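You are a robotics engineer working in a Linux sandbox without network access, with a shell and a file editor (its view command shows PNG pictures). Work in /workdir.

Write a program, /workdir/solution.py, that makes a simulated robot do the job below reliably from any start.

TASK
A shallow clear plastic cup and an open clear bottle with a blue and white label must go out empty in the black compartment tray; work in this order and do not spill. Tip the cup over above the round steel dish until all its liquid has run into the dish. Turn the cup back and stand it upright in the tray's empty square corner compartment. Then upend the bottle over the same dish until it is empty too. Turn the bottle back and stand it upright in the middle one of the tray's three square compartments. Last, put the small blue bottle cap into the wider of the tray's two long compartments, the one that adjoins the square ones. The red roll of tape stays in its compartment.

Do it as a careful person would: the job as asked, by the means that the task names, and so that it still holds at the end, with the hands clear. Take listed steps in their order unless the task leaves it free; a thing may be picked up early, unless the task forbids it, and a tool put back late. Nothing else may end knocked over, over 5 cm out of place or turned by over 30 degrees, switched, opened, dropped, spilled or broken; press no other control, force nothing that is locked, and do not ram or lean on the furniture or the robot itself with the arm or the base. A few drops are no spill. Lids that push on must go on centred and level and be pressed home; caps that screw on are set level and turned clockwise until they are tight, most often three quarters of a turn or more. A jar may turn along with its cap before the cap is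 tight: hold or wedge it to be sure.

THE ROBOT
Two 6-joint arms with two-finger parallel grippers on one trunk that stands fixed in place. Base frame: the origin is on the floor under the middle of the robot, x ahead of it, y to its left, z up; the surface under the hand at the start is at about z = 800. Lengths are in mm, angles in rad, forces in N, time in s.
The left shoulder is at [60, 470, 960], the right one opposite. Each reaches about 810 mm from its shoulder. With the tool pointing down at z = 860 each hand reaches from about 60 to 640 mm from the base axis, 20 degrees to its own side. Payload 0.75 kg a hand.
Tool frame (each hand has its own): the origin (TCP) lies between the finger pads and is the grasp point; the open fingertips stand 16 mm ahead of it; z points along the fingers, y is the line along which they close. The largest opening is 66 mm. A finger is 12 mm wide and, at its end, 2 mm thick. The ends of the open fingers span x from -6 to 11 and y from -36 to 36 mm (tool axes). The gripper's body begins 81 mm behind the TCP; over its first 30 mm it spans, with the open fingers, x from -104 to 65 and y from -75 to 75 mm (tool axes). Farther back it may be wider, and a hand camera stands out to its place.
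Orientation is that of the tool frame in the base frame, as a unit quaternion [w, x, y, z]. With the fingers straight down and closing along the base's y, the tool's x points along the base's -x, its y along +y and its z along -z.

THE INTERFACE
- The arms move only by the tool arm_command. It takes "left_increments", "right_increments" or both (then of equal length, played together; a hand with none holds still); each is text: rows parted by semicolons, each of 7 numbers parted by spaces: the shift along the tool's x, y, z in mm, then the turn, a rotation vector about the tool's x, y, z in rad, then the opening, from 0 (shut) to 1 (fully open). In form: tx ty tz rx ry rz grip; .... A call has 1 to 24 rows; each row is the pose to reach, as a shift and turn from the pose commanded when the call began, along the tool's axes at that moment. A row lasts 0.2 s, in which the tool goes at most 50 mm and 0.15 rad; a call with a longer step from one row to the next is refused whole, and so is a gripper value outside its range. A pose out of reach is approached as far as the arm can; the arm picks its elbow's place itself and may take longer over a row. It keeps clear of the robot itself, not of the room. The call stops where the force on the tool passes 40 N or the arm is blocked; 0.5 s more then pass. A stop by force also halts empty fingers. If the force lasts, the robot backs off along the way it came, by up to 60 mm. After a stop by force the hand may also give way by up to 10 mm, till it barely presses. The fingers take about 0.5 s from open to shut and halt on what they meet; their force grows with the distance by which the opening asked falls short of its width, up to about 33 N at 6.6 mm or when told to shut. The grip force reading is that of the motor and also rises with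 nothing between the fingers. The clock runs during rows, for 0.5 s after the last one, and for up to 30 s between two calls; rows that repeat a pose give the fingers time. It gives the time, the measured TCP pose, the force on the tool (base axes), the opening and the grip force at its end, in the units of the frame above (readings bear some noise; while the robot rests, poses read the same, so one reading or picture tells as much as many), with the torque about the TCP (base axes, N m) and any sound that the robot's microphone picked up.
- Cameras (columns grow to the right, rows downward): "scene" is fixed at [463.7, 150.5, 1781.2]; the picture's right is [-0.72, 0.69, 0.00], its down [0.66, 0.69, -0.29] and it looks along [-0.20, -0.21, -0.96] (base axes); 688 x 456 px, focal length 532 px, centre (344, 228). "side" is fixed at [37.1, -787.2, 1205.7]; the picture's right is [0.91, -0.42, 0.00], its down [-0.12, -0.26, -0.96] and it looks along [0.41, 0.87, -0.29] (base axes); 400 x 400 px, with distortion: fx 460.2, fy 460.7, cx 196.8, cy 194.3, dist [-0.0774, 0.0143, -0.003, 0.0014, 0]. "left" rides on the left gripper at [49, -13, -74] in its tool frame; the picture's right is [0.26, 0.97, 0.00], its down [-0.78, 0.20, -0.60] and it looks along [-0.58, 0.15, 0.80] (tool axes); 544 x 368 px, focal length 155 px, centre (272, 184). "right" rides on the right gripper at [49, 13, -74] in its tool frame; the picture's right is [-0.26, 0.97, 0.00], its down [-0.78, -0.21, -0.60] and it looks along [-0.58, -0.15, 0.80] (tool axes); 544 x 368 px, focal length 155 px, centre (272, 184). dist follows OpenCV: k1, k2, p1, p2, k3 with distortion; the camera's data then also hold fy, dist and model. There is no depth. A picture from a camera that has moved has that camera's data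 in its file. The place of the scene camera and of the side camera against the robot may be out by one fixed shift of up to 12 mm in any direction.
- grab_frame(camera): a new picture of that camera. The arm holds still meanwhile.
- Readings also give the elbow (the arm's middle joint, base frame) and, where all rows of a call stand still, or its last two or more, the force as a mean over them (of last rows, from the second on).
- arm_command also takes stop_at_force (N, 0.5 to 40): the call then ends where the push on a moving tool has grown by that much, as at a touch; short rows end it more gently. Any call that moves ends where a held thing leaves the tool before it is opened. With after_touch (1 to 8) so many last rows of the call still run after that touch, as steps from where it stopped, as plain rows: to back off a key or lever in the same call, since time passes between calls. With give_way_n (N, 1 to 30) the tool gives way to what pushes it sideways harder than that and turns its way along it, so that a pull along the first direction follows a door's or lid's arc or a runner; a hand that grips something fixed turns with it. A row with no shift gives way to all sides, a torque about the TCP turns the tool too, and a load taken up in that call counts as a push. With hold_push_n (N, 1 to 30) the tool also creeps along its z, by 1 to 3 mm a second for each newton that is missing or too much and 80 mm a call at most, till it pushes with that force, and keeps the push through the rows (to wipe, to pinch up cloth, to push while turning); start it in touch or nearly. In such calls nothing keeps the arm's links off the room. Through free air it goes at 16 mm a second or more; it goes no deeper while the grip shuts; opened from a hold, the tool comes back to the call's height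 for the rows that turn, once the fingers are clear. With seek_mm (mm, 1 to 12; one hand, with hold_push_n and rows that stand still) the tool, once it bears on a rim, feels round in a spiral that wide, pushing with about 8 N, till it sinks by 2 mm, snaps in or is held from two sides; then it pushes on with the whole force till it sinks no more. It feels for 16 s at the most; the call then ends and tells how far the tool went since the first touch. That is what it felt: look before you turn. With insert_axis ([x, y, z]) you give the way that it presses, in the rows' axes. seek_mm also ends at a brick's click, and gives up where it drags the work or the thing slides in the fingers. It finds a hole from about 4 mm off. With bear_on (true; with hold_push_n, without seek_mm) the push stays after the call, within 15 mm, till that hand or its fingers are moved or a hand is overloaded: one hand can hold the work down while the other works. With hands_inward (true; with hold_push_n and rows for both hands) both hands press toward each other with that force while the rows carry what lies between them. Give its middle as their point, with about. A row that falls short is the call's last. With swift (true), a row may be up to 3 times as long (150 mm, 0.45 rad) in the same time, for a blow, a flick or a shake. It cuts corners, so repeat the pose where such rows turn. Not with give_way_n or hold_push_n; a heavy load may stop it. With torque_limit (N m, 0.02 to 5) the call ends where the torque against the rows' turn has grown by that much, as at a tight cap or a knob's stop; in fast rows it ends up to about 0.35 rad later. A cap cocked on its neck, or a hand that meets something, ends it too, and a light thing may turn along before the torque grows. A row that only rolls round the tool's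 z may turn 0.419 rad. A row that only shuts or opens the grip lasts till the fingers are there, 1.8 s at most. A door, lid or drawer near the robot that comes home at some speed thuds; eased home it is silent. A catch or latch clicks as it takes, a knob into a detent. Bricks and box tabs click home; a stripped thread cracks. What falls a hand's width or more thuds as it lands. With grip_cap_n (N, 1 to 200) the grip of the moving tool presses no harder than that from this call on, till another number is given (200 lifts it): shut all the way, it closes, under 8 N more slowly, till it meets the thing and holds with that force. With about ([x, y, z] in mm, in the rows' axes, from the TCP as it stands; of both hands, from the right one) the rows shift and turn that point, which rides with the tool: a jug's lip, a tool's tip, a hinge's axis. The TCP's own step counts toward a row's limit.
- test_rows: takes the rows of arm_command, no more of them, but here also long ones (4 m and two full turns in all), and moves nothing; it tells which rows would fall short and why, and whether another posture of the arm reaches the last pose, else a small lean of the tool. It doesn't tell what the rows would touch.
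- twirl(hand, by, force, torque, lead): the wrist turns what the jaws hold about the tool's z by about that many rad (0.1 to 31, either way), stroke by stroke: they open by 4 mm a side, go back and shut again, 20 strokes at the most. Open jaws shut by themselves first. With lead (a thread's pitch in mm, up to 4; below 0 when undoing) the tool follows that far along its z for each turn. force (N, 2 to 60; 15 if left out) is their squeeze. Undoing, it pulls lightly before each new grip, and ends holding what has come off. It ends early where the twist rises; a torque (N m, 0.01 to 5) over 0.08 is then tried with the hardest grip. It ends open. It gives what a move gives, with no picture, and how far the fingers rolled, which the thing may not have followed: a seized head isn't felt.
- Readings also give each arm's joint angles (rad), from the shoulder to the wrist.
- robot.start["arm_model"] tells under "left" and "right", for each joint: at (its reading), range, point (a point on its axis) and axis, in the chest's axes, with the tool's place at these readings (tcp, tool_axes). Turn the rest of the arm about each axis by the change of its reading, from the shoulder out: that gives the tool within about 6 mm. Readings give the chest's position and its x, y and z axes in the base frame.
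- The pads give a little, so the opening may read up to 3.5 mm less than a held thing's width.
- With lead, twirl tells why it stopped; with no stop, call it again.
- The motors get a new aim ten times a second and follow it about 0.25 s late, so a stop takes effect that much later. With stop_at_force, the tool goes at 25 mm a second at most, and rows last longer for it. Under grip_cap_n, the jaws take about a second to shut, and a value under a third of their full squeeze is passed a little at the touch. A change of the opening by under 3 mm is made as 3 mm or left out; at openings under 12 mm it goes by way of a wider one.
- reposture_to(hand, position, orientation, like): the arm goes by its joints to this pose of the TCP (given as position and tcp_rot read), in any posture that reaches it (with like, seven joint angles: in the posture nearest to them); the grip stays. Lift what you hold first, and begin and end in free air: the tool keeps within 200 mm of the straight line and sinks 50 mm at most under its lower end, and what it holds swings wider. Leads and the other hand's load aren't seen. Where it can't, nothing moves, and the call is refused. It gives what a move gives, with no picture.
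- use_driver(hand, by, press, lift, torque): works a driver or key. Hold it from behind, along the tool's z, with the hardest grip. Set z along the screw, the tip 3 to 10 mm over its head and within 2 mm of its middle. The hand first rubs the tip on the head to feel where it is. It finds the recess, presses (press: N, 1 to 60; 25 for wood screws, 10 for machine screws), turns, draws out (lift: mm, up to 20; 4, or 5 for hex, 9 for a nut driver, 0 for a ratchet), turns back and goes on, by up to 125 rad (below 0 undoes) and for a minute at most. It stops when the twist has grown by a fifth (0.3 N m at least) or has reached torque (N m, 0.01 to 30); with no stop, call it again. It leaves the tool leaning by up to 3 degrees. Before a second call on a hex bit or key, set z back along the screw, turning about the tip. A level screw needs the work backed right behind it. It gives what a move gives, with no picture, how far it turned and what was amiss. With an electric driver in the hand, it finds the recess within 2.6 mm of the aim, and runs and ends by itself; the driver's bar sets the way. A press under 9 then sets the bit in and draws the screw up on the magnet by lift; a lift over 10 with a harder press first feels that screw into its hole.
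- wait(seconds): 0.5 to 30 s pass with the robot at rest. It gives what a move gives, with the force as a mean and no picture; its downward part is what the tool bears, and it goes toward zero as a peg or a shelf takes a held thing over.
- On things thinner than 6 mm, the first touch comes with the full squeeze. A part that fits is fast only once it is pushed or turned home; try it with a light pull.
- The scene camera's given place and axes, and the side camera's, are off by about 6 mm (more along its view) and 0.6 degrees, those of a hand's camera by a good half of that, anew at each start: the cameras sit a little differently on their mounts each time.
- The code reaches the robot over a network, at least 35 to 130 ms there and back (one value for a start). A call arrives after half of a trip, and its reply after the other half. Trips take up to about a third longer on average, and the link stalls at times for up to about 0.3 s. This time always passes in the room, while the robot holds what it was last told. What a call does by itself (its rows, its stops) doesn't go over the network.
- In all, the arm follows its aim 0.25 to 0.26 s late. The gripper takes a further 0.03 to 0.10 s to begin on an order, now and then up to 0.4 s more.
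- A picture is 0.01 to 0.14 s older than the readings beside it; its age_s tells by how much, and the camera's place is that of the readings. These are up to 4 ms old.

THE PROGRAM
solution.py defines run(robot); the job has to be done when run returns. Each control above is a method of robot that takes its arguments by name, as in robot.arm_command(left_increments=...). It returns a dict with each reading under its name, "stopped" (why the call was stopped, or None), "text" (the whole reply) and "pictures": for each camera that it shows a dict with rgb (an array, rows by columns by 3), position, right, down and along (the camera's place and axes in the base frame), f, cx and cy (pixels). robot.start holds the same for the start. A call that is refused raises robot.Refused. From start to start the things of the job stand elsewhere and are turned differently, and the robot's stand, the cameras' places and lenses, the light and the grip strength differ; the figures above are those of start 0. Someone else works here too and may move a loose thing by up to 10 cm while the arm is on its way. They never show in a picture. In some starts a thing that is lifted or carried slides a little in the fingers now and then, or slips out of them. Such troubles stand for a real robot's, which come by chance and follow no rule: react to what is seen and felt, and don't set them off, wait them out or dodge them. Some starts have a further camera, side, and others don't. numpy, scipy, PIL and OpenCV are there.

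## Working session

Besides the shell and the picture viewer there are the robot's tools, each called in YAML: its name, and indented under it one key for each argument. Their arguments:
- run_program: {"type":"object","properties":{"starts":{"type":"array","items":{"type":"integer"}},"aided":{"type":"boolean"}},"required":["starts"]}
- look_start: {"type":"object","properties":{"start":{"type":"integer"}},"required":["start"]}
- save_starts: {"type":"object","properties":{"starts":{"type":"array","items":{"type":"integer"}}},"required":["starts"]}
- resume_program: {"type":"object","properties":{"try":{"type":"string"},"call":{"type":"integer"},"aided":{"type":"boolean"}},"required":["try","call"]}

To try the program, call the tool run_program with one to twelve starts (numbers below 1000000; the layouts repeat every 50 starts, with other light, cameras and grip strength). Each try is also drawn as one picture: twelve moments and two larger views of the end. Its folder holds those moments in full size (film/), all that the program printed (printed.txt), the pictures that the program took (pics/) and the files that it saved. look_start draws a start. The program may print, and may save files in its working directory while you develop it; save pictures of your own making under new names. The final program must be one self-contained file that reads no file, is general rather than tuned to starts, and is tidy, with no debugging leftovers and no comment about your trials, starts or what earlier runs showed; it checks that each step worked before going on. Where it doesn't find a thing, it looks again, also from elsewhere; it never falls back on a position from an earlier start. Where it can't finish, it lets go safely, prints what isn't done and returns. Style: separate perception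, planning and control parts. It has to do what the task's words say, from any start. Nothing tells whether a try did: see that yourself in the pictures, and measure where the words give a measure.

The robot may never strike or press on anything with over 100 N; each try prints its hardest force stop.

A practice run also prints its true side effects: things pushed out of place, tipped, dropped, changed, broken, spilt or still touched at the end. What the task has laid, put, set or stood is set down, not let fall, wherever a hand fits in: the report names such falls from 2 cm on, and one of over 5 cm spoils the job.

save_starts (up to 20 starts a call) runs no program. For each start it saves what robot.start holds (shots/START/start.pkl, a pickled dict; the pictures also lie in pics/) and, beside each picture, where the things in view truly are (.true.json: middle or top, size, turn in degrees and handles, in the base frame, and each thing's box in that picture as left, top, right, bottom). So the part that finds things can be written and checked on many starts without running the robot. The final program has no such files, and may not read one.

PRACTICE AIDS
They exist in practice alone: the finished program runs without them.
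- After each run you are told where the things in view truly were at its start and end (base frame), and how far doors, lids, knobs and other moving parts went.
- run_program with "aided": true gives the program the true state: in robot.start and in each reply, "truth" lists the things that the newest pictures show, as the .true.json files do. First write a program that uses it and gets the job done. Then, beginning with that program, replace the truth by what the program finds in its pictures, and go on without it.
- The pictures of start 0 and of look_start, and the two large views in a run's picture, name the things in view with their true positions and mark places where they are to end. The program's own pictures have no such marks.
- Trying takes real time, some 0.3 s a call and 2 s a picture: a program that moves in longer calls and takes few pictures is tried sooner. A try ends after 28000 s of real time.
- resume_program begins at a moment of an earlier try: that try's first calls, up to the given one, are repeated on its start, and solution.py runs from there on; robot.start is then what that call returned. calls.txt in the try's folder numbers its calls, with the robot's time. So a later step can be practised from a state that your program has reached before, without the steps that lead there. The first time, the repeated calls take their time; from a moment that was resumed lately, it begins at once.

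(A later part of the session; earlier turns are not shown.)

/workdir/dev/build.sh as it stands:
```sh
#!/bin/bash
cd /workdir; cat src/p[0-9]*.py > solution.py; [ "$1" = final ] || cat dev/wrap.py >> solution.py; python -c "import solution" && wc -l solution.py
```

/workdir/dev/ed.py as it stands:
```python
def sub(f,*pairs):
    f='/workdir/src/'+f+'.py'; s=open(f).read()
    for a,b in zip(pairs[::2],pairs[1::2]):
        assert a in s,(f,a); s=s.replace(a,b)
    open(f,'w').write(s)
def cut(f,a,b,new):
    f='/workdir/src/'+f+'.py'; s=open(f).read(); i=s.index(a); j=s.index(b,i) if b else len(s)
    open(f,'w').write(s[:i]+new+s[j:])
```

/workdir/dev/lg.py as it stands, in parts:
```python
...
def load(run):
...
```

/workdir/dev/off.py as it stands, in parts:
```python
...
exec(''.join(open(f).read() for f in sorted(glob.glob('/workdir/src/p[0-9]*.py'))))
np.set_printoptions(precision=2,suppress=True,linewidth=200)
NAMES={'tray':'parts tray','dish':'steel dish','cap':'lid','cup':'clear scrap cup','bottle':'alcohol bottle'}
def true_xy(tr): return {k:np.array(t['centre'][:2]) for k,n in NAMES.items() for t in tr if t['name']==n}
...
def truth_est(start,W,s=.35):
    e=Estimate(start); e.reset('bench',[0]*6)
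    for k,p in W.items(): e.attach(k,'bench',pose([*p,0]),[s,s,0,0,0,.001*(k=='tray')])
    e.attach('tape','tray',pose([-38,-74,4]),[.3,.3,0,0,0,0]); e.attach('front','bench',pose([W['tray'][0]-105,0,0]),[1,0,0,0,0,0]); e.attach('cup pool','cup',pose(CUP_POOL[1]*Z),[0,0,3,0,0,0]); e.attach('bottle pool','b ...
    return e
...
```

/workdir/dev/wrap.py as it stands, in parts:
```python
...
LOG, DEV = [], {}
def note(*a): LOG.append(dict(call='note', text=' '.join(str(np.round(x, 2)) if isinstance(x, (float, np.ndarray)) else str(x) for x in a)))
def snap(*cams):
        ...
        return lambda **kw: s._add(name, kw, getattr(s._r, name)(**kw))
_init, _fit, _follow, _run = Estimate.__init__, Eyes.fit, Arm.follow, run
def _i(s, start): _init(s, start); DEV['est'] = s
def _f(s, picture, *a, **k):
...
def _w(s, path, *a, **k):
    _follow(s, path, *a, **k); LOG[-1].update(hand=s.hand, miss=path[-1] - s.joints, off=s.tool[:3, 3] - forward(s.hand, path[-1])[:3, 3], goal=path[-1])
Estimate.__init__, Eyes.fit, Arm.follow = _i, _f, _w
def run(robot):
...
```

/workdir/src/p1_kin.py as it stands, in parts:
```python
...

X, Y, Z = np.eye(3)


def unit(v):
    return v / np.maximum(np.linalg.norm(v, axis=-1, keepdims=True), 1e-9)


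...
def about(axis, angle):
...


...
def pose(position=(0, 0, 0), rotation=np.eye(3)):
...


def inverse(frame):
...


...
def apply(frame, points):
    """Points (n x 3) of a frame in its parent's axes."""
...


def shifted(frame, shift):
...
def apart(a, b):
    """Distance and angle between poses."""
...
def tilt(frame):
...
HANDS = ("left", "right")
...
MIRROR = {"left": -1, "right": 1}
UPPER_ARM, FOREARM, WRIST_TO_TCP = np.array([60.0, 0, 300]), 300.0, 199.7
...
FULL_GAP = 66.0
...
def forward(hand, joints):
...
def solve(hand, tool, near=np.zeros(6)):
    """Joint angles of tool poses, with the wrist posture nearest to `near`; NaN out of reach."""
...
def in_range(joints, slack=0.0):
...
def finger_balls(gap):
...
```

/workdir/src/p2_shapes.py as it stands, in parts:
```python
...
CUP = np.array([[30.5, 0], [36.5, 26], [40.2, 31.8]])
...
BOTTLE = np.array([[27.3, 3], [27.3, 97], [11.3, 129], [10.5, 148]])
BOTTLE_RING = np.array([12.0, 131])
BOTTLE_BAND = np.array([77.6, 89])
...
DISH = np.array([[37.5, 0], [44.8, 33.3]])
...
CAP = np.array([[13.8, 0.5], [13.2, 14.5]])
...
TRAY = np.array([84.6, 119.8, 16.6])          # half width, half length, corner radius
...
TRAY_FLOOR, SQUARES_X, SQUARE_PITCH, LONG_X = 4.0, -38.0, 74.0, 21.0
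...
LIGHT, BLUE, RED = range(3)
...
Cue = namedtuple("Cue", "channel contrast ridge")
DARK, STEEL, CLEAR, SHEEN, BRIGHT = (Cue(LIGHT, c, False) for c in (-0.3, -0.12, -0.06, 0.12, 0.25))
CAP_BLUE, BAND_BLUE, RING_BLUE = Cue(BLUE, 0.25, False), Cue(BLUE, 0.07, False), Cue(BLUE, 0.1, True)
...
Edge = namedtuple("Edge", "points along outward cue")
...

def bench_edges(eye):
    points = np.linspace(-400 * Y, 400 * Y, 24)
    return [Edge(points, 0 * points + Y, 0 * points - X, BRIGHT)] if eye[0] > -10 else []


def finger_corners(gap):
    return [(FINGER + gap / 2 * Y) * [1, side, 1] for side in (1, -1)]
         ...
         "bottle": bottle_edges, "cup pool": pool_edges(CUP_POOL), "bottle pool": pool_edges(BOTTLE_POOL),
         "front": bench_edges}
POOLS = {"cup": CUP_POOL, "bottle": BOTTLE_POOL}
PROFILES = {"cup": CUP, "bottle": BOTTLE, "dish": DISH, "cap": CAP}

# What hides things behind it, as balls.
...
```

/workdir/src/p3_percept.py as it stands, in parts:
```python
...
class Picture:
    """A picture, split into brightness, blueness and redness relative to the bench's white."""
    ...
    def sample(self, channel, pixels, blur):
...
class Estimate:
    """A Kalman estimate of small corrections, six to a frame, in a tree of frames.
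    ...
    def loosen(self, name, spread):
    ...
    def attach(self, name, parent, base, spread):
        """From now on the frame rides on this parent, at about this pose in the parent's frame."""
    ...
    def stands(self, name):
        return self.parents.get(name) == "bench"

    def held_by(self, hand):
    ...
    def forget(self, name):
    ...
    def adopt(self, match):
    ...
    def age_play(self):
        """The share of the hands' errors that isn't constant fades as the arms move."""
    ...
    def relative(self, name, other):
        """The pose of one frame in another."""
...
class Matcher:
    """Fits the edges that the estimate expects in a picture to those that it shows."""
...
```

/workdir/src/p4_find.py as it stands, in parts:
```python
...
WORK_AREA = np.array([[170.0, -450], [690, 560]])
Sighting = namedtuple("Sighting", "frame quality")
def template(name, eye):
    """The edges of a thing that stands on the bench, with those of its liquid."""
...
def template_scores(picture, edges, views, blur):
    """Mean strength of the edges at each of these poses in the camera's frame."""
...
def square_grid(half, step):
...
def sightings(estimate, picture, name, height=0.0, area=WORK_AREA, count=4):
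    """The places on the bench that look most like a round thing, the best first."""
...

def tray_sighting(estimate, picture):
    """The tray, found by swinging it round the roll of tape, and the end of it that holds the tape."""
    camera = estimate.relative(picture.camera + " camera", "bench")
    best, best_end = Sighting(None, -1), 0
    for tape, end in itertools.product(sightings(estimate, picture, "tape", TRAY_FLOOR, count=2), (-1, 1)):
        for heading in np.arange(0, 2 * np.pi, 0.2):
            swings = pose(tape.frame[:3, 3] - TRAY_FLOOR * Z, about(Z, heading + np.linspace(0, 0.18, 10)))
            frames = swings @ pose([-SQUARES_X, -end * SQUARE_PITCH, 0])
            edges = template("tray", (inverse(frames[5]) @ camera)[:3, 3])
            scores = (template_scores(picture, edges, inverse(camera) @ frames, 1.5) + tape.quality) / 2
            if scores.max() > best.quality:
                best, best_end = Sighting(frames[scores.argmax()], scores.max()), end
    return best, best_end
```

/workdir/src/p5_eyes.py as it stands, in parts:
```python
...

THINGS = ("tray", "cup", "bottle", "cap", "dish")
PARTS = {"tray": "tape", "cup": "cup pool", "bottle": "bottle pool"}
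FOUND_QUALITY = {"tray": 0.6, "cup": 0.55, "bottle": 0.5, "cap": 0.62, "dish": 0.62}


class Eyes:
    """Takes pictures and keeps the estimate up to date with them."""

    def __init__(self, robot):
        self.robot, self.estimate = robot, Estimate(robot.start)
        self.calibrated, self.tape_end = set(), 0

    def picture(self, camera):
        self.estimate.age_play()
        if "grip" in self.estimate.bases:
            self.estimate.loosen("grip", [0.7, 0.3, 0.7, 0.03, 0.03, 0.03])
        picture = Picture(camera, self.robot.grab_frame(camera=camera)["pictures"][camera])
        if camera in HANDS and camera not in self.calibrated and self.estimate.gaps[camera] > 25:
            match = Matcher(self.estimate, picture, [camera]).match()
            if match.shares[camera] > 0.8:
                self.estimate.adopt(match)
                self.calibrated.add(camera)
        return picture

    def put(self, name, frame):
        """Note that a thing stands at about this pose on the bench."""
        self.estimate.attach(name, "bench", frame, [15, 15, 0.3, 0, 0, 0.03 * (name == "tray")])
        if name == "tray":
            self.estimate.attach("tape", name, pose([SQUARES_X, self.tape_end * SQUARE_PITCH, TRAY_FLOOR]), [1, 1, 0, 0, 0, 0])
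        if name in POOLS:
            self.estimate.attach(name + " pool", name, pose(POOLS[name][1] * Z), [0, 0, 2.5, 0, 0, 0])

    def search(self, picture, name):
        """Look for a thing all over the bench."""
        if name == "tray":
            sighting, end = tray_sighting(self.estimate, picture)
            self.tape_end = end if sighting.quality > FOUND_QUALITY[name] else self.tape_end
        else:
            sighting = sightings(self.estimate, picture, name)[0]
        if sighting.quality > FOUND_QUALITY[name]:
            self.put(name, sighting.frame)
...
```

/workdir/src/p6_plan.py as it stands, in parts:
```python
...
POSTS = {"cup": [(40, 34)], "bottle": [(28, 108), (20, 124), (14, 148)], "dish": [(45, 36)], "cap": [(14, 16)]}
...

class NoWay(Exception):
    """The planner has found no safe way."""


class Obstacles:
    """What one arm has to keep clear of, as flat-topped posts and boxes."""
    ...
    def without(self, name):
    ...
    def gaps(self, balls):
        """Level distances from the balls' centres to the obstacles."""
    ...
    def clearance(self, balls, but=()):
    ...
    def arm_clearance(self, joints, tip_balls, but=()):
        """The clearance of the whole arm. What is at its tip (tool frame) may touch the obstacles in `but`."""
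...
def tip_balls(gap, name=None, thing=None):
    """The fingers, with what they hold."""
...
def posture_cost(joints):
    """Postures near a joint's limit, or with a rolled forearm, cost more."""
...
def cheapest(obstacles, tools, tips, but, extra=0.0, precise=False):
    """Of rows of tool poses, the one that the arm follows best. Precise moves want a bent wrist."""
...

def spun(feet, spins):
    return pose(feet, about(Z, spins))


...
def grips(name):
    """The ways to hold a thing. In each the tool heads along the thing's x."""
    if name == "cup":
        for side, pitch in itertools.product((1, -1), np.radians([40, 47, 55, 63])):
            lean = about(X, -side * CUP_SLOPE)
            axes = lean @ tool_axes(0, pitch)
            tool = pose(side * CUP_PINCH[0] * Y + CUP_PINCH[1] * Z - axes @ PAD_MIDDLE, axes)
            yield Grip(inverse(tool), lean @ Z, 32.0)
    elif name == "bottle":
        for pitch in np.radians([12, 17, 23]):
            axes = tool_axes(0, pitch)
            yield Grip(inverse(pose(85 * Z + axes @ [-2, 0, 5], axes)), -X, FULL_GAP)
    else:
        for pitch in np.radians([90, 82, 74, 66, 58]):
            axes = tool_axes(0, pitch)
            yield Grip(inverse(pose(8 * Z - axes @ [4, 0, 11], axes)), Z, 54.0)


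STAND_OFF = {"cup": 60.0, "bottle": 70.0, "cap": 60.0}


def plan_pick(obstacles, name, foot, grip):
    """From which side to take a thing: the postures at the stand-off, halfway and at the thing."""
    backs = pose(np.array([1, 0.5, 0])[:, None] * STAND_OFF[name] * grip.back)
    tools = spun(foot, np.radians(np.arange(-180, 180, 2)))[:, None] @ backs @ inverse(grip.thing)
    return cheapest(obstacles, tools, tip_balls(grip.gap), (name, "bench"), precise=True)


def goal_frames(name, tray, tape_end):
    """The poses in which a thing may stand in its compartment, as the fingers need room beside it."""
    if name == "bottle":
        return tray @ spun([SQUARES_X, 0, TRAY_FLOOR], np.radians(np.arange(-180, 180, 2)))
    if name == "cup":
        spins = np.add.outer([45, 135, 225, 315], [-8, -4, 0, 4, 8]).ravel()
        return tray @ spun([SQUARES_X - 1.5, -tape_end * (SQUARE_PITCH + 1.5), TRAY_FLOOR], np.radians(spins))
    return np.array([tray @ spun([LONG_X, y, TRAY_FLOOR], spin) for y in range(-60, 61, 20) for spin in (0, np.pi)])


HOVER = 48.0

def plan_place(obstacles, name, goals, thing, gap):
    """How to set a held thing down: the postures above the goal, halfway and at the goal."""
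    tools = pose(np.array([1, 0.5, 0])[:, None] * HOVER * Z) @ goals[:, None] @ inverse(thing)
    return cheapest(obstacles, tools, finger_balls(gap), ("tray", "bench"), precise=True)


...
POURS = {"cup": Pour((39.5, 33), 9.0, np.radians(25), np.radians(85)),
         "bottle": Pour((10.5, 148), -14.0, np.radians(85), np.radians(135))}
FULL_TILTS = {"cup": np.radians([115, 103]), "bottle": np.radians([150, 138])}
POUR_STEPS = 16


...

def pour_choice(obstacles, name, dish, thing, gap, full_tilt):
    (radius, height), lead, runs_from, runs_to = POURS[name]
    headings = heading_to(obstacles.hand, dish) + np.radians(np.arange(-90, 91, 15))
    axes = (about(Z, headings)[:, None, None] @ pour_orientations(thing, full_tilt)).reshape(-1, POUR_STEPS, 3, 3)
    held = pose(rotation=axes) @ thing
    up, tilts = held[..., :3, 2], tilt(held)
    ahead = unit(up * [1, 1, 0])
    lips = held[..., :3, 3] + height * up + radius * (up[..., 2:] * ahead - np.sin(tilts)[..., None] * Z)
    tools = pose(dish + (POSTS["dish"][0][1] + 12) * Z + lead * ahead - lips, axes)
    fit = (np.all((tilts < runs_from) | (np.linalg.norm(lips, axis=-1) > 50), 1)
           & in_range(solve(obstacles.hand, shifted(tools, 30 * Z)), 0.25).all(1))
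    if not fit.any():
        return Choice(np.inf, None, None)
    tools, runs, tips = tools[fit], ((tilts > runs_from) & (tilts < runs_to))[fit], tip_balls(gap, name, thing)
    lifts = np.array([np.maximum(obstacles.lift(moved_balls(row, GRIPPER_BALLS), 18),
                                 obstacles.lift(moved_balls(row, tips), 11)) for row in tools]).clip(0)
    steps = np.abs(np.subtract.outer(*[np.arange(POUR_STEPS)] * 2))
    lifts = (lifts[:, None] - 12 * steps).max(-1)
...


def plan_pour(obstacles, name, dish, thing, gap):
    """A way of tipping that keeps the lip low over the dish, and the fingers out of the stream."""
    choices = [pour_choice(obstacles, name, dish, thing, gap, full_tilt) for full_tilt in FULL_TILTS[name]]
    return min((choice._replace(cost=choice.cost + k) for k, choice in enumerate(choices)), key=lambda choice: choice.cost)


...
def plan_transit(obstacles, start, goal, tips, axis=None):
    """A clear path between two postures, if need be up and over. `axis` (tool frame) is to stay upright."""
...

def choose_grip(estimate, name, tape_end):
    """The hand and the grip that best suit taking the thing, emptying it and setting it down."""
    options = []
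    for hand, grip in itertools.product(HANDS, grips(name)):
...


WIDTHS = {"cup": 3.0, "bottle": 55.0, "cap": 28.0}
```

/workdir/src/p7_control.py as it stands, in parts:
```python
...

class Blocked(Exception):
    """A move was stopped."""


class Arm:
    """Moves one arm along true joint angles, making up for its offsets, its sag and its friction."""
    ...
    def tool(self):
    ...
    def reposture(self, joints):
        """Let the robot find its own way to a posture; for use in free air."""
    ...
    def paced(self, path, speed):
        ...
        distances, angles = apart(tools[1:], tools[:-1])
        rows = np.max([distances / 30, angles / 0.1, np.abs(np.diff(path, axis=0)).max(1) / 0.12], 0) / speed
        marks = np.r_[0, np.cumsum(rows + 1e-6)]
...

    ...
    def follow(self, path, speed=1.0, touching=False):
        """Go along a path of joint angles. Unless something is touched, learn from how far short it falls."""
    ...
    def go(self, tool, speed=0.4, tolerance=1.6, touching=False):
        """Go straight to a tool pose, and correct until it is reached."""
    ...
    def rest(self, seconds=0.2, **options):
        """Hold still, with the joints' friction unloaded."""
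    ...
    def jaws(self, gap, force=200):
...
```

View /workdir/dev/m1.png

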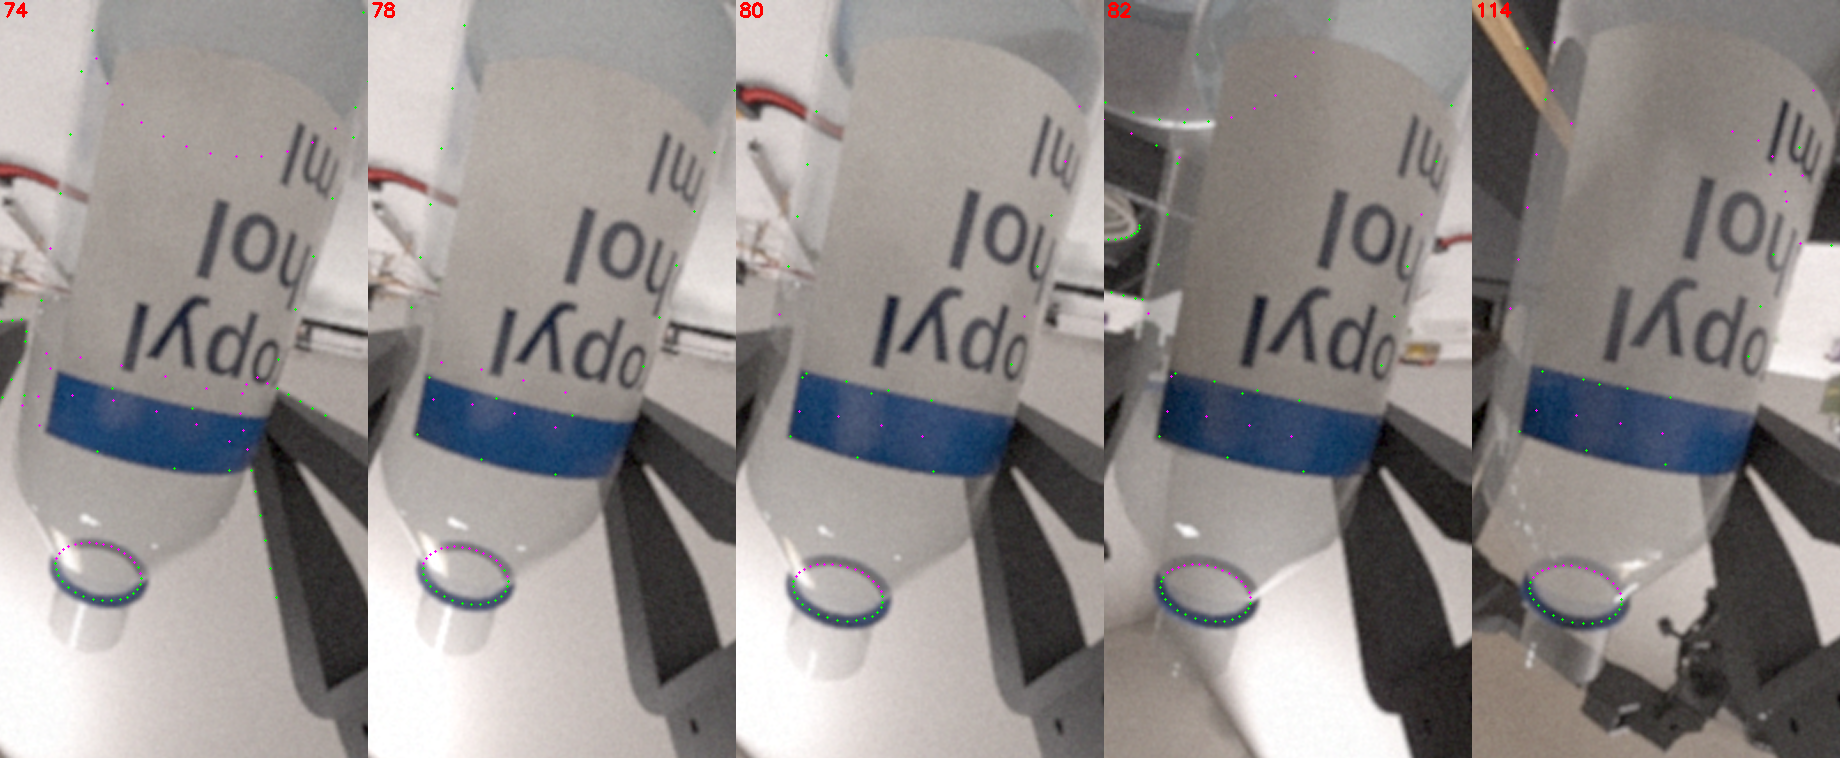

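```bash
cd /workdir/dev; cat > e4.py <<'EOF'
from ed import *
sub('p2_shapes','BOTTLE_RING = np.array([12.0, 131])','BOTTLE_RING = np.array([12.4, 131])',
'PROFILES = {"cup": CUP, "bottle": BOTTLE, "dish": DISH, "cap": CAP}\n','',
''',
         "front": bench_edges}''','}',
'''def bench_edges(eye):
    points = np.linspace(-400 * Y, 400 * Y, 24)
    return [Edge(points, 0 * points + Y, 0 * points - X, BRIGHT)] if eye[0] > -10 else []


''','',
'DARK, STEEL, CLEAR, SHEEN, BRIGHT = (Cue(LIGHT, c, False) for c in (-0.3, -0.12, -0.06, 0.12, 0.25))','DARK, STEEL, CLEAR, SHEEN = (Cue(LIGHT, contrast, False) for contrast in (-0.3, -0.12, -0.06, 0.12))')
sub('p3_percept','return self.parents.get(name) == "bench"','return self.parents.get(name) in ("bench", "tray")')
sub('p1_kin','''X, Y, Z = np.eye(3)
''','''X, Y, Z = np.eye(3)


class Trouble(Exception):
    """A step didn't work, or can't be planned."""
''')
sub('p6_plan','''class NoWay(Exception):
    """The planner has found no safe way."""


''','','NoWay','Trouble')
sub('p7_control','''class Blocked(Exception):
    """A move was stopped."""


''','','Blocked','Trouble')
cut('p4_find','def tray_sighting',None,'''def tray_sighting(estimate, picture, area=WORK_AREA):
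    """The tray, found by swinging it round the roll of tape, and the end of it that holds the tape."""
    camera = estimate.relative(picture.camera + " camera", "bench")
    best, best_end = Sighting(None, -1), 0
    for tape, end in itertools.product(sightings(estimate, picture, "tape", TRAY_FLOOR, area, 2), (-1, 1)):
        for heading in np.arange(0, 2 * np.pi, 0.2):
            swings = pose(tape.frame[:3, 3] - TRAY_FLOOR * Z, about(Z, heading + np.linspace(0, 0.18, 10)))
            frames = swings @ pose([-SQUARES_X, -end * SQUARE_PITCH, 0])
            edges = template("tray", (inverse(frames[5]) @ camera)[:3, 3])
            scores = (template_scores(picture, edges, inverse(camera) @ frames, 1.5) + tape.quality) / 2
            if scores.max() > best.quality:
                best, best_end = Sighting(frames[scores.argmax()], scores.max()), end
    return best, best_end


def bare_spots(estimate, picture, radius=45):
    """Places (base frame) round which the picture shows nothing but the bench's pale top."""
    spots = np.array([[x, y, 0] for x, y in itertools.product(*(np.arange(*span, 20) for span in WORK_AREA.T))])
    disc = np.array([point for point in square_grid(radius, 4) if np.linalg.norm(point) < radius])
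    pixels = picture.pixels(apply(estimate.relative("bench", picture.camera + " camera"), spots[:, None] + disc))
    light = picture.sample(LIGHT, pixels, 1.0)
    bare = picture.holds(pixels).all(1) & (light.min(1) > np.maximum(0.55, 0.7 * light.max(1)))
    return apply(estimate.frame("bench"), spots[bare])
''')
cut('p5_eyes','THINGS =',None,'''THINGS = ("tray", "cup", "bottle", "cap", "dish")
PARTS = {"tray": "tape", "cup": "cup pool", "bottle": "bottle pool"}
# A thing is found at this quality; it is seen where at least this share of so many edge points fits.
Proof = namedtuple("Proof", "quality share count")
PROOFS = {"tray": Proof(0.6, 0.6, 12), "cup": Proof(0.55, 0.55, 15), "bottle": Proof(0.5, 0.38, 20),
          "cap": Proof(0.62, 0.6, 6), "dish": Proof(0.62, 0.5, 12)}


class Eyes:
    """Takes pictures and keeps the estimate up to date with them."""

    def __init__(self, robot):
        self.robot, self.estimate = robot, Estimate(robot.start)
        self.calibrated, self.tape_end = set(), 0

    def picture(self, camera):
        """A new picture. A hand's camera is first set right by the open fingers that it shows."""
        estimate = self.estimate
        picture = Picture(camera, self.robot.grab_frame(camera=camera)["pictures"][camera])
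        estimate.age_play()
        for name in THINGS:
            self.allow_move(name, 1)
        if camera in HANDS and camera not in self.calibrated and self.fingers_free(camera):
            match = Matcher(estimate, picture, [camera]).match()
            if match.shares[camera] > 0.8:
                estimate.adopt(match)
                self.calibrated.add(camera)
        return picture

    def fingers_free(self, hand):
        return self.estimate.gaps[hand] > 25 and not self.estimate.held_by(hand)

    def allow_move(self, name, amount):
        """The thing may have been pushed, or have slid in the fingers."""
        if self.estimate.parents.get(name) == "grip":
            self.estimate.loosen("grip", np.sqrt(amount) * np.array([1, 0.3, 1, 0.03, 0.04, 0.03]))
        elif self.estimate.stands(name):
            self.estimate.loosen(name, amount * np.array([0.25, 0.25, 0, 0, 0, 0.001 * (name == "tray")]))

    def put(self, name, frame, spread=15):
        """Note that a thing stands at about this pose in the bench's frame, on the bench or in the tray."""
        estimate = self.estimate
        in_tray = estimate.relative("bench", "tray") @ frame if name != "tray" and estimate.stands("tray") else None
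        if in_tray is not None and np.all(np.abs(in_tray[:2, 3]) < TRAY[:2]):
            estimate.attach(name, "tray", pose([*in_tray[:2, 3], TRAY_FLOOR]), [spread, spread, 2, 0.04, 0.04, 0])
        else:
            estimate.attach(name, "bench", frame, [spread, spread, 0.3, 0, 0, 0.03 * (name == "tray")])
        if name == "tray":
            estimate.attach("tape", name, pose([SQUARES_X, self.tape_end * SQUARE_PITCH, TRAY_FLOOR]), [2, 2, 0, 0, 0, 0])
        if name in POOLS and name in self.full:
            estimate.attach(name + " pool", name, pose(POOLS[name][1] * Z), [0, 0, 2.5, 0, 0, 0])

    def take(self, name, hand, thing):
        """Note that a hand holds the thing, at about this pose in the tool frame."""
        self.estimate.attach("grip", hand, np.eye(4), [2, 1, 2, 0.05, 0.05, 0.05])
        self.estimate.attach(name, "grip", thing, np.zeros(6))
        self.estimate.forget(name + " pool")

    def search(self, picture, name):
        """Look for a thing all over the bench."""
        if name == "tray":
            sighting, end = tray_sighting(self.estimate, picture)
        else:
            sighting, end = max(sightings(self.estimate, picture, name), default=Sighting(None, 0),
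                                key=lambda found: found.quality), self.tape_end
        note("search", name, picture.camera, sighting.quality, sighting.frame[:2, 3] if sighting.quality > 0 else "")
        if sighting.quality > PROOFS[name].quality:
            self.tape_end = end
            self.put(name, sighting.frame)

    def match(self, picture, things):
        """The best fit of these things, those that it proves, and those that should show but don't."""
        names = [name for thing in things for name in (thing, PARTS.get(thing)) if name in self.estimate.bases]
        if picture.camera in self.calibrated and self.fingers_free(picture.camera):
            names.append(picture.camera)
        match = Matcher(self.estimate, picture, names).match()
        in_view = {name for name in things if match.counts.get(name, 0) >= PROOFS[name].count}
        seen = {name for name in in_view if match.shares[name] >= PROOFS[name].share}
        return match, seen, in_view - seen

    def fit(self, picture, wanted=(), search=False):
        """Fit the estimate to the things that the picture shows, and tell which those are.

        Wanted things that don't show where they are expected are tried nearby, and with `search` anywhere.
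        """
        match, seen, amiss = self.match(picture, THINGS)
        if amiss & set(wanted):
            for name in amiss & set(wanted):
                self.allow_move(name, 25)
            match, seen, amiss = self.match(picture, THINGS)
        lost = [name for name in wanted if search and name not in seen and self.estimate.parents.get(name) != "grip"]
        if lost:
            for name in lost:
                self.search(picture, name)
            match, seen, amiss = self.match(picture, THINGS)
        if amiss:
            note("amiss", *["%s %.2f/%d" % (name, match.shares[name], match.counts[name]) for name in amiss])
            match, seen, _ = self.match(picture, [name for name in THINGS if name not in amiss])
        self.estimate.adopt(match)
        logged(self, picture, match)
        return seen

    def look(self, camera, wanted=(), search=False):
        return self.fit(self.picture(camera), wanted, search)
''')
sub('p5_eyes','self.calibrated, self.tape_end = set(), 0','self.calibrated, self.tape_end, self.full = set(), 0, set(POOLS)')
cut('p6_plan','def goal_frames','HOVER =','''def goal_frames(name, tray, tape_end, thing):
    """The poses in which a held thing may be let go in its compartment, as the fingers need room beside it."""
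    if name == "bottle":
        return tray @ spun([SQUARES_X, 0, TRAY_FLOOR], ALL_ROUND)
    if name == "cup":
        spins = np.add.outer([45, 135, 225, 315], [-8, -4, 0, 4, 8]).ravel()
        return tray @ spun([SQUARES_X - 1.5, -tape_end * (SQUARE_PITCH + 1.5), TRAY_FLOOR], np.radians(spins))
    goals = np.array([spun([LONG_X, y, TRAY_FLOOR + CAP[0, 0] * abs(lean)], spin) @ pose(rotation=about(Y, lean))
                      for lean in (0, -0.1, 0.1, -0.2, 0.2) for y in range(-75, 76, 15) for spin in (0, np.pi)])
    across = np.abs((goals @ inverse(thing))[:, 0, 2])
    return tray @ goals[across <= max(0.22, across.min())]


def in_compartment(name, place, tape_end):
    """Whether a thing at this pose in the tray's frame stands upright where it belongs."""
    middle, room = {"cup": ((SQUARES_X, -tape_end * SQUARE_PITCH), (9, 9)), "bottle": ((SQUARES_X, 0), (14, 14)),
                    "cap": ((LONG_X, 0), (11, 100))}[name]
    return bool(np.all(np.abs(place[:2, 3] - middle) < room) and place[2, 3] < TRAY_FLOOR + 9 and tilt(place) < 0.2)


''')
sub('p6_plan','spun(foot, np.radians(np.arange(-180, 180, 2)))','spun(foot, ALL_ROUND)',
'def spun(feet, spins):','ALL_ROUND = np.radians(np.arange(-180, 180, 2))\n\n\ndef spun(feet, spins):',
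'np.radians([90, 82, 74, 66, 58])','np.radians([98, 90, 82, 74, 67, 60])',
'STAND_OFF = {"cup": 60.0, "bottle": 70.0, "cap": 60.0}','STAND_OFF = {"cup": 60.0, "bottle": 70.0, "cap": 60.0}\nWIDTHS = {"cup": 3.2, "bottle": 51.0, "cap": 25.0}\nRELEASE_GAPS = {"cup": 13.0, "bottle": FULL_GAP, "cap": 36.0}',
'def plan_place(obstacles, name, goals, thing, gap):','def plan_place(obstacles, name, goals, thing):',
'return cheapest(obstacles, tools, finger_balls(gap), ("tray", "bench"), precise=True)','return cheapest(obstacles, tools, finger_balls(RELEASE_GAPS[name]), ("tray", "bench"), 2 * tilt(goals), precise=True)')
cut('p6_plan','def choose_grip',None,'''Errand = namedtuple("Errand", "hand grip stopover")


def grip_options(estimate, name, foot, goals, hands=HANDS):
    """(cost, obstacles, grip) of each way to take a thing at `foot` and set it down at one of goals(grip)."""
    options = []
    for hand, grip in itertools.product(hands, grips(name)):
        obstacles = Obstacles(estimate, hand).without(name)
        cost = plan_pick(obstacles, name, foot, grip).cost
        if np.isfinite(cost):
            options.append((cost + plan_place(obstacles, name, goals(grip), grip.thing).cost, obstacles, grip))
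    return sorted((option for option in options if np.isfinite(option[0])), key=lambda option: option[0])


def roomy_spots(estimate, name, spots, near):
    """Some of the spots that have room round them, the nearest first."""
    balls = np.c_[spots + 20 * Z, np.zeros(len(spots))][:, None]
    room = Obstacles(estimate, HANDS[0]).without(name).clearance(balls, ("bench",))
    spots = spots[room > POSTS[name][0][0] + 30]
    return spots[np.argsort(np.linalg.norm(spots[:, :2] - near[:2], axis=1))][:40:2]


def plan_errand(estimate, name, tape_end, full, spots):
    """The hand and grip that best suit a thing. If neither hand can do it all, a spot where they can change over."""
    foot, tray = estimate.frame(name)[:3, 3], estimate.frame("tray")

    def to_tray(grip):
        return goal_frames(name, tray, tape_end, grip.thing)

    def best(options):
        dish = estimate.frame("dish")[:3, 3] if full else None
        costs = [cost + (plan_pour(obstacles, name, dish, grip.thing).cost if full else 0) for cost, obstacles, grip in options]
        return options[np.argmin(costs)] if np.isfinite(min(costs, default=np.inf)) else None

    option = best(grip_options(estimate, name, foot, to_tray))
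    if option:
        return Errand(option[1].hand, option[2], None)
    for spot in roomy_spots(estimate, name, spots, tray[:3, 3]):
        if grip_options(estimate, name, spot, to_tray):
            options = grip_options(estimate, name, foot, lambda grip: spun(spot, ALL_ROUND))
            if options:
                _, obstacles, grip = best(options) or options[0]
                return Errand(obstacles.hand, grip, spot)
    raise Trouble("neither hand can bring the %s to the tray" % name)


PARK = np.array([0, -0.3, 1.7, 0, 1.5, 0])


def waiting_posture(hand, thing):
    """Out of the cameras' way, with the held thing upright."""
    wrist = apply(forward(hand, PARK), -WRIST_TO_TCP * Z[None])[0] + 60 * X
    axes = about(Z, ALL_ROUND) @ thing[:3, :3].T
    joints = solve(hand, pose(wrist + WRIST_TO_TCP * axes[:, :, 2], axes))
    return joints[np.where(in_range(joints), posture_cost(joints), np.inf).argmin()]


def lookout_postures(hand):
    """Postures from which a hand's camera looks down on the bench."""
    return [np.array([swing, lean, bend, 0, 1.75 - lean - bend + 1.0, 0])
            for swing, lean, bend in ((0.6, 0.0, 1.3), (0.9, 0.35, 0.95), (0.25, 0.1, 1.2))]
''')
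sub('p6_plan','def pour_choice(obstacles, name, dish, thing, gap, full_tilt):','def pour_choice(obstacles, name, dish, thing, full_tilt):',
'tip_balls(gap, name, thing)\n    lifts','tip_balls(WIDTHS[name], name, thing)\n    lifts',
'def plan_pour(obstacles, name, dish, thing, gap):','def plan_pour(obstacles, name, dish, thing):',
'pour_choice(obstacles, name, dish, thing, gap, full_tilt) for','pour_choice(obstacles, name, dish, thing, full_tilt) for',
'POUR_STEPS = 16\n','''POUR_SPEEDS = {"cup": 0.8, "bottle": 0.3}
POUR_STEPS = 16
''')
cut('p8_job','PARK =',None,'''ATTEMPTS = 7
GRIP_WIDTHS = {"cup": (1.0, 9.0), "bottle": (44.0, 58.0), "cap": (19.0, 31.0)}


class Job:
    def __init__(self, robot):
        self.robot, self.eyes = robot, Eyes(robot)
        self.estimate = self.eyes.estimate
        self.arms = {hand: Arm(robot, self.estimate, hand) for hand in HANDS}
        self.errand, self.way_out, self.spots = None, Z, np.zeros((0, 3))

    @property
    def arm(self):
        return self.arms[self.errand.hand]

    def obstacles(self, arm):
        return Obstacles(self.estimate, arm.hand)

    def travel(self, arm, joints, speed=1.0):
        name = self.estimate.held_by(arm.hand)
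        thing = self.estimate.relative(name, arm.hand) if name else None
        path = plan_transit(self.obstacles(arm), arm.joints, joints,
                            tip_balls(max(arm.gap, arm.width), name, thing), thing[:3, 2] if name else None)
        arm.follow(path[1:], speed)

    def confirm(self, *names):
        """Make sure that these things are where they are thought to be."""
        missing = set(names)
        for camera in (self.errand.hand, "scene"):
            if missing:
                missing -= self.eyes.look(camera, missing)
        if missing:
            raise Trouble("the %s isn't where it was" % " and the ".join(missing))

    def survey(self, needed):
        """Find all things from above, and the needed ones from elsewhere if that fails."""
        picture = self.eyes.picture("scene")
        missing = set(needed) - self.eyes.fit(picture, THINGS, search=True)
        self.spots = bare_spots(self.estimate, picture)
        for arm in self.arms.values():
            if missing and not self.estimate.held_by(arm.hand):
                for posture in lookout_postures(arm.hand):
                    if missing:
                        self.travel(arm, posture)
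                        missing -= self.eyes.look(arm.hand, missing, search=True)
                self.travel(arm, PARK)
        if missing:
            raise Trouble("the %s isn't to be seen" % " and the ".join(missing))

    def holds(self, name):
        low, high = GRIP_WIDTHS[name]
        return self.arm.gap == 0 and low < self.arm.width < high

    def check_hold(self, name):
        if not self.holds(name):
            raise Trouble("the %s isn't in the fingers" % name)

    def pick(self, name):
        estimate, arm, grip = self.estimate, self.arm, self.errand.grip
        plan = plan_pick(self.obstacles(arm), name, estimate.frame(name)[:3, 3], grip)
        axes = (plan.tool[-1] @ grip.thing)[:3, :3]

        def aim(back):
            return pose(estimate.frame(name)[:3, 3] + back * axes @ grip.back, axes) @ inverse(grip.thing)

        self.travel(arm, plan.joints[0])
        self.way_out = axes @ grip.back
        self.confirm(name)
        arm.jaws(grip.gap)
        for share in (1, 0.6, 0):
            arm.go(aim(share * STAND_OFF[name]))
            self.confirm(name)
        arm.go(aim(0))
        arm.jaws(0)
        note("gripped", name, arm.width)
        self.check_hold(name)
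        self.eyes.take(name, arm.hand, grip.thing)
        self.eyes.look(arm.hand, [name])
        arm.go(shifted(arm.tool, 30 * Z), tolerance=4)
        self.check_hold(name)
        self.confirm(name)

    def pour(self, name):
        estimate, arm = self.estimate, self.arm
        for _ in range(3):
            thing, dish = estimate.relative(name, arm.hand), estimate.frame("dish")[:3, 3]
            plan = plan_pour(self.obstacles(arm), name, dish, thing)
            if np.isinf(plan.cost):
                raise Trouble("the %s can't be tipped over the dish" % name)
            self.travel(arm, plan.joints[0], 0.7)
            self.confirm(name, "dish")
            slide, twist = apart(thing, estimate.relative(name, arm.hand))
            if slide < 4 and twist < 0.06 and np.linalg.norm(dish - estimate.frame("dish")[:3, 3]) < 4:
                break
        tilts = tilt(plan.tool @ thing)
        first = np.argmax(tilts > POURS[name].runs_from)
        speeds = np.where((tilts > POURS[name].runs_from) & (tilts < POURS[name].runs_to), POUR_SPEEDS[name], 0.8)
        note("pour", name, plan.cost, np.degrees(tilts[-1]))
        arm.follow(plan.joints[:first], 0.8)
        arm.follow(plan.joints[first:], speeds[first:])
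        arm.rest(3)
        self.eyes.look(arm.hand, [name])
        note("tilt", np.degrees(tilt(estimate.frame(name))))
        emptied = tilt(estimate.frame(name)) > FULL_TILTS[name].min() - 0.15
        arm.follow(plan.joints[::-1], 0.8)
        self.check_hold(name)
        if not emptied:
            raise Trouble("the %s wasn't tipped far enough" % name)
        self.eyes.full.discard(name)
        self.confirm(name)

    def place(self, name, spot=None):
        """Set the held thing down in its compartment, or else at a spot on the bench."""
        estimate, arm = self.estimate, self.arm
        thing, base = estimate.relative(name, arm.hand), "tray" if spot is None else "bench"
        goals = goal_frames(name, estimate.frame("tray"), self.eyes.tape_end, thing) if spot is None else spun(spot, ALL_ROUND)
        plan = plan_place(self.obstacles(arm), name, goals, thing)
        if np.isinf(plan.cost):
            raise Trouble("the %s can't be set down as it is held" % name)
        goal = inverse(estimate.frame(base)) @ plan.tool[-1] @ thing

        def aim(up):
            return shifted(estimate.frame(base) @ goal, up * Z) @ estimate.relative(arm.hand, name)

        self.travel(arm, plan.joints[0], 0.7 if name in self.eyes.full else 1.0)
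        for up in (HOVER, 36, 15):
            self.confirm(*{name, base} - {"bench"})
            arm.go(aim(up))
        arm.go(aim(0), touching=True)
        snap(arm.hand, "side")
        self.release(name)

    def release(self, name):
        """Open the fingers a little and draw them off the thing. At the cup's wall the outer one has little room."""
        estimate, arm = self.estimate, self.arm
        frame = estimate.frame(name)
        self.way_out = frame[:3, :3] @ self.errand.grip.back
        self.eyes.put(name, pose(frame[:3, 3] * [1, 1, 0]), 3)
        self.eyes.allow_move("tray", 12)
        arm.gap = RELEASE_GAPS[name]
        inward = unit((frame[:3, 3] - arm.tool[:3, 3]) * [1, 1, 0])
        arm.go(shifted(arm.tool, 2.5 * inward * (name == "cup")), touching=True)
        arm.jaws(arm.gap)
        snap(arm.hand, "side")
        self.withdraw()

    def withdraw(self):
        """Back the empty hand out the way it came, and park it."""
        arm = self.arm
        if self.way_out is not None:
            arm.go(shifted(arm.tool, 65 * self.way_out), tolerance=8)
            self.way_out = None
            self.eyes.look(arm.hand)
        self.travel(arm, PARK)
        arm.jaws(FULL_GAP)

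    def recover(self, name):
        """After a trouble, get the working arm out of the way, with whatever it still holds."""
        estimate, arm = self.estimate, self.arm
        arm.rest()
        self.eyes.look("scene", THINGS, search=True)
        if estimate.held_by(arm.hand) and self.holds(name):
            arm.go(shifted(arm.tool, 40 * Z), tolerance=8)
            self.travel(arm, waiting_posture(arm.hand, estimate.relative(name, arm.hand)), 0.7)
            return
        if estimate.held_by(arm.hand):
            self.eyes.put(name, pose(estimate.frame(name)[:3, 3] * [1, 1, 0]))
        if arm.gap == 0:
            arm.jaws(self.errand.grip.gap)
        self.withdraw()

    def in_place(self, name):
        return in_compartment(name, self.estimate.relative(name, "tray"), self.eyes.tape_end)

    def attempt(self, name):
        """Carry on with a thing from wherever it is now. True once it is seen in its place."""
        full, held = name in self.eyes.full, self.estimate.parents.get(name) == "grip"
        self.survey(["tray"] + ["dish"] * full + [name] * (not held))
        if not held:
            if self.in_place(name) and not full:
                return True
            self.errand = plan_errand(self.estimate, name, self.eyes.tape_end, full, self.spots)
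            note("errand", name, self.errand.hand, np.degrees(np.arcsin(-self.errand.grip.thing[2, 2])), self.errand.stopover)
            self.pick(name)
        if full:
            self.pour(name)
        self.place(name, self.errand.stopover)
        return False

    def put_away(self, name):
        for _ in range(ATTEMPTS):
            try:
                if self.attempt(name):
                    return True
            except Trouble as trouble:
                print("%s: %s" % (name, trouble))
                note("TROUBLE", trouble)
                if self.errand:
                    self.recover(name)
        return False

    def run(self):
        for hand in HANDS[::-1]:
            self.arms[hand].reposture(PARK)
        for hand in HANDS:
            self.eyes.picture(hand)
        for name in ("cup", "bottle", "cap"):
            if not self.put_away(name):
                print("Not done:", name)
                return
        print("Done.")


def run(robot):
    Job(robot).run()
''')
sub('p7_control','''        rows = np.max([distances / 30, angles / 0.1, np.abs(np.diff(path, axis=0)).max(1) / 0.12], 0) / speed''','''        rows = np.max([distances / 30, angles / 0.1, np.abs(np.diff(path, axis=0)).max(1) / 0.12], 0) / speed''')
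sub('p8_job','self.errand, self.way_out, self.spots = None, Z,','self.errand, self.way_out, self.spots = None, None,',
'''        self.check_hold(name)
        self.confirm(name)

    def pour''','''        self.way_out = Z
        self.check_hold(name)
        self.confirm(name)

    def pour''')
s=open('wrap.py').read()
i=s.index('def _f('); j=s.index('def _w(')
s=s[:i]+'''def logged(s, picture, m):
    [d for d in LOG if d['call'] == 'grab_frame' and picture.camera in d['pictures']][-1].update(post=copy.deepcopy(s.estimate.__dict__), match=dict(m._asdict(), mean=0, covariance=0))
'''+s[j:]
s=s.replace('_init, _fit, _follow, _run = Estimate.__init__, Eyes.fit, Arm.follow, run','_init, _follow, _run = Estimate.__init__, Arm.follow, run').replace('Estimate.__init__, Eyes.fit, Arm.follow = _i, _f, _w','Estimate.__init__, Arm.follow = _i, _w')
open('wrap.py','w').write(s)
s=open('off.py').read()
s=s.replace("np.set_printoptions","note=snap=logged=lambda *a:None\nnp.set_printoptions").replace("; e.attach('front','bench',pose([W['tray'][0]-105,0,0]),[1,0,0,0,0,0])","")
open('off.py','w').write(s)
EOF
python e4.py && ./build.sh; cat pl1.py; cat > pl2.py <<'EOF'
from off import *
import json
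class R: pass
for h in HANDS:
    print(h, forward(h,PARK)[:3,3], forward(h,PARK)[:3,2])
    for q in lookout_postures(h):
        t=forward(h,q); print(q,in_range(q),t[:3,3],t[:3,:3]@[-.58,.15*-MIRROR[h],.8])
for n in ('cup','bottle','cap'):
    for g in list(grips(n))[::3]:
        q=waiting_posture('left',g.thing); print(n,q,forward('left',q)[:3,3])
seen=set()
for s in range(40):
    st=pickle.load(open(f'/workdir/shots/{s}/start.pkl','rb'))
    tr=json.load(open(glob.glob(f'/workdir/shots/{s}/pics/*scene.true.json')[0])); tr=tr['things'] if isinstance(tr,dict) else tr
    W=true_xy(tr)
    if len(W)<5 or tuple(W['tray']) in seen: continue
    seen.add(tuple(W['tray']))
    e=truth_est(st,W)
    for h in HANDS: e.joints[h]=PARK
    e.attach('cup','tray',pose([-39,75,4]),[0]*6); e.attach('bottle','tray',pose([-38,0,4]),[0]*6)
    spots=bare_spots(e,Picture('scene',st['pictures']['scene']))
    t=time.time()
    try:
        er=plan_errand(e,'cap',-1,False,spots); print(s,W['tray'],len(spots),er.hand,np.degrees(np.arcsin(-er.grip.thing[2,2])).round(),er.stopover,'%.1fs'%(time.time()-t))
        for c,o,g in grip_options(e,'cap',e.frame('cap')[:3,3] if er.stopover is None else er.stopover,lambda g:goal_frames('cap',e.frame('tray'),-1,g.thing))[:1]:
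            p=plan_place(o,'cap',goal_frames('cap',e.frame('tray'),-1,g.thing),g.thing); print('    ',o.hand,round(c,2),p.joints[-1],p.tool[-1][:3,3],p.tool[-1][:3,2],o.arm_clearance(p.joints,finger_balls(36),('tray','bench')))
    except Trouble as x: print(s,W['tray'],x)
EOF
export OMP_NUM_THREADS=1 OPENBLAS_NUM_THREADS=1; python pl2.py
```

```text
1550 solution.py
from off import *
import json
PARK=np.array([0,-0.3,1.7,0,1.5,0])
def world(s):
    st=pickle.load(open(f'../shots/{s}/start.pkl','rb')); W={}
    for f in glob.glob(f'../shots/{s}/pics/*.true.json'): W.update(true_xy(json.load(open(f))['things']))
    e=truth_est(st,W); e.joints={h:PARK for h in HANDS}; return e,W
def hpr(T):
    R=T[:3,:3]; return np.degrees([np.arctan2(R[1,2],R[0,2]),np.arcsin(-R[2,2]),np.arctan2(R[2,1],-R[2,0])]).round().astype(int)
if __name__=='__main__':
  for s in range(int(sys.argv[1]),40,2):
    e,W=world(s); line=f'{s:2d} {W["tray"].astype(int)}'; t=time.time()
    for name in ('cup','bottle','cap'):
        try:
            hand,g=choose_grip(e,name,-1); ob=Obstacles(e,hand); pick=plan_pick(ob,name,e.frame(name)[:3,3],g)
            plan_transit(ob,PARK,pick.joints[0],tip_balls(g.gap)); ob=ob.without(name); tips=tip_balls(WIDTHS[name],name,g.thing); ax=g.thing[:3,2]
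            place=plan_place(ob,name,goal_frames(name,e.frame('tray'),-1),g.thing,WIDTHS[name])
            line+=f'|{hand[0]} p{hpr(pick.tool[-1])[1]},{hpr(pick.tool[-1])[2]} {pick.cost:.1f} {place.cost:.1f}'
            q=reach(hand,shifted(pick.tool[-1],30*Z),pick.joints[-1])
            if name in POURS:
                pour=plan_pour(ob,name,e.frame('dish')[:3,3],g.thing,WIDTHS[name]); line+=f' {pour.cost:.1f} e{hpr(pour.tool[-1])[1]},{hpr(pour.tool[-1])[2]} z{pour.tool[-1][2,3]-800:.0f}'
                plan_transit(ob,q,pour.joints[0],tips,ax); q=pour.joints[0]
            plan_transit(ob,q,place.joints[0],tips,ax)
            e.attach(name,'bench',inverse(e.frame('bench'))@place.tool[-1]@g.thing,[1]*6)
        except NoWay as x: line+='|'+str(x)
    print(line,'%.0fs'%(time.time()-t),flush=True)
left [ 372.08  470.   1121.42] [ 0.24  0.   -0.97]
[0.6  0.   1.3  0.   1.45 0.  ] True [ 411.    229.87 1155.67] [ 0.78 -0.35 -0.52]
[0.9  0.35 0.95 0.   1.45 0.  ] True [ 386.04   59.13 1116.9 ] [ 0.64 -0.57 -0.52]
[0.25 0.1  1.2  0.   1.45 0.  ] True [ 500.79  357.45 1148.18] [ 0.85 -0.06 -0.52]
right [ 372.08 -470.   1121.42] [ 0.24  0.   -0.97]
[0.6  0.   1.3  0.   1.45 0.  ] True [ 411.   -229.87 1155.67] [ 0.78  0.35 -0.52]
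[0.9  0.35 0.95 0.   1.45 0.  ] True [ 386.04  -59.13 1116.9 ] [ 0.64  0.57 -0.52]
[0.25 0.1  1.2  0.   1.45 0.  ] True [ 500.79 -357.45 1148.18] [ 0.85  0.06 -0.52]
cup [-0.   -0.1   1.5   0.03  0.84  0.28] [ 540.35  465.98 1190.77]
cup [-0.   -0.1   1.5   0.07  1.22  0.37] [ 483.83  457.08 1142.67]
cup [-0.   -0.1   1.5  -0.06  1.09 -0.31] [ 505.01  480.69 1156.6 ]
bottle [-0.   -0.1   1.5  -0.    0.38 -0.  ] [ 579.64  470.   1273.8 ]
cap [-0.   -0.1   1.5  -0.13  1.8  -1.11] [ 371.25  494.54 1117.57]
cap [-0.   -0.1   1.5  -0.    1.46 -0.  ] [ 439.34  470.   1123.36]
0 [ 385. -230.] 170 right 60.0 None 0.1s
     right 1.62 [ 0.66  0.73  1.29  0.2   1.39 -2.55] [ 404.12 -155.    826.3 ] [-0.32  0.   -0.95] [26.71 16.12 16.12]
1 [ 335. -230.] 309 right 60.0 None 0.2s
     right 0.91 [ 0.47  0.41  1.88  0.16  1.15 -2.76] [ 354.12 -290.    826.3 ] [-0.32  0.   -0.95] [26.44 26.29 21.58]
3 [ 385. -130.] 286 left 60.0 [530. -10. 800.] 5.9s
     right 1.75 [ 0.58  0.64  1.46  0.18  1.32 -2.63] [ 404.12 -205.    826.3 ] [-0.32  0.   -0.95] [32.8  32.66 25.43]
4 [ 335. -130.] 291 left 60.0 [490. -50. 800.] 2.3s
     right 1.02 [ 0.64  0.52  1.67  0.2   1.22 -2.6 ] [ 354.12 -205.    826.3 ] [-0.32  0.   -0.95] [32.8  32.66 25.43]
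7 [ 385. -180.] 179 left 60.0 [510. -30. 800.] 4.9s
     right 1.45 [ 0.76  0.76  1.19  0.14  1.33 -2.42] [ 402.69 -105.    826.18] [-0.2   0.   -0.98] [26.76 16.23 13.4 ]
14 [ 335. -180.] 315 right 60.0 None 0.2s
     right 0.8 [ 0.54  0.45  1.8   0.18  1.18 -2.69] [ 354.12 -255.    826.3 ] [-0.32  0.   -0.95] [32.8  32.66 25.43]
```

```bash
cd /workdir/dev; python - <<'EOF'
from ed import *
sub('p6_plan','for lean in (0, -0.1, 0.1, -0.2, 0.2) for y','for lean in (0, -0.11, 0.11, -0.22, 0.22, 0.32) for y')
cut('p6_plan','def lookout_postures',None,'''# Postures from which a hand's camera looks down on the bench.
LOOKOUTS = np.array([[0.2, 0.1, 1.4, 0, 1.9, 0], [0.7, 0.25, 1.2, 0, 1.9, 0], [1.0, 0.45, 0.95, 0, 1.9, 0]])
''')
sub('p8_job','lookout_postures(arm.hand)','LOOKOUTS')
EOF
./build.sh; python -c "
from off import *
for q in LOOKOUTS: t=forward('left',q); print(t[:3,3],t[:3,:3]@[-.58,.15,.8])"
```

```text
1548 solution.py
[ 391.13  402.88 1080.66] [ 0.38  0.08 -0.92]
[ 357.41  219.49 1076.6 ] [ 0.4  -0.14 -0.9 ]
[ 302.41   92.47 1057.83] [ 0.37 -0.29 -0.88]
```

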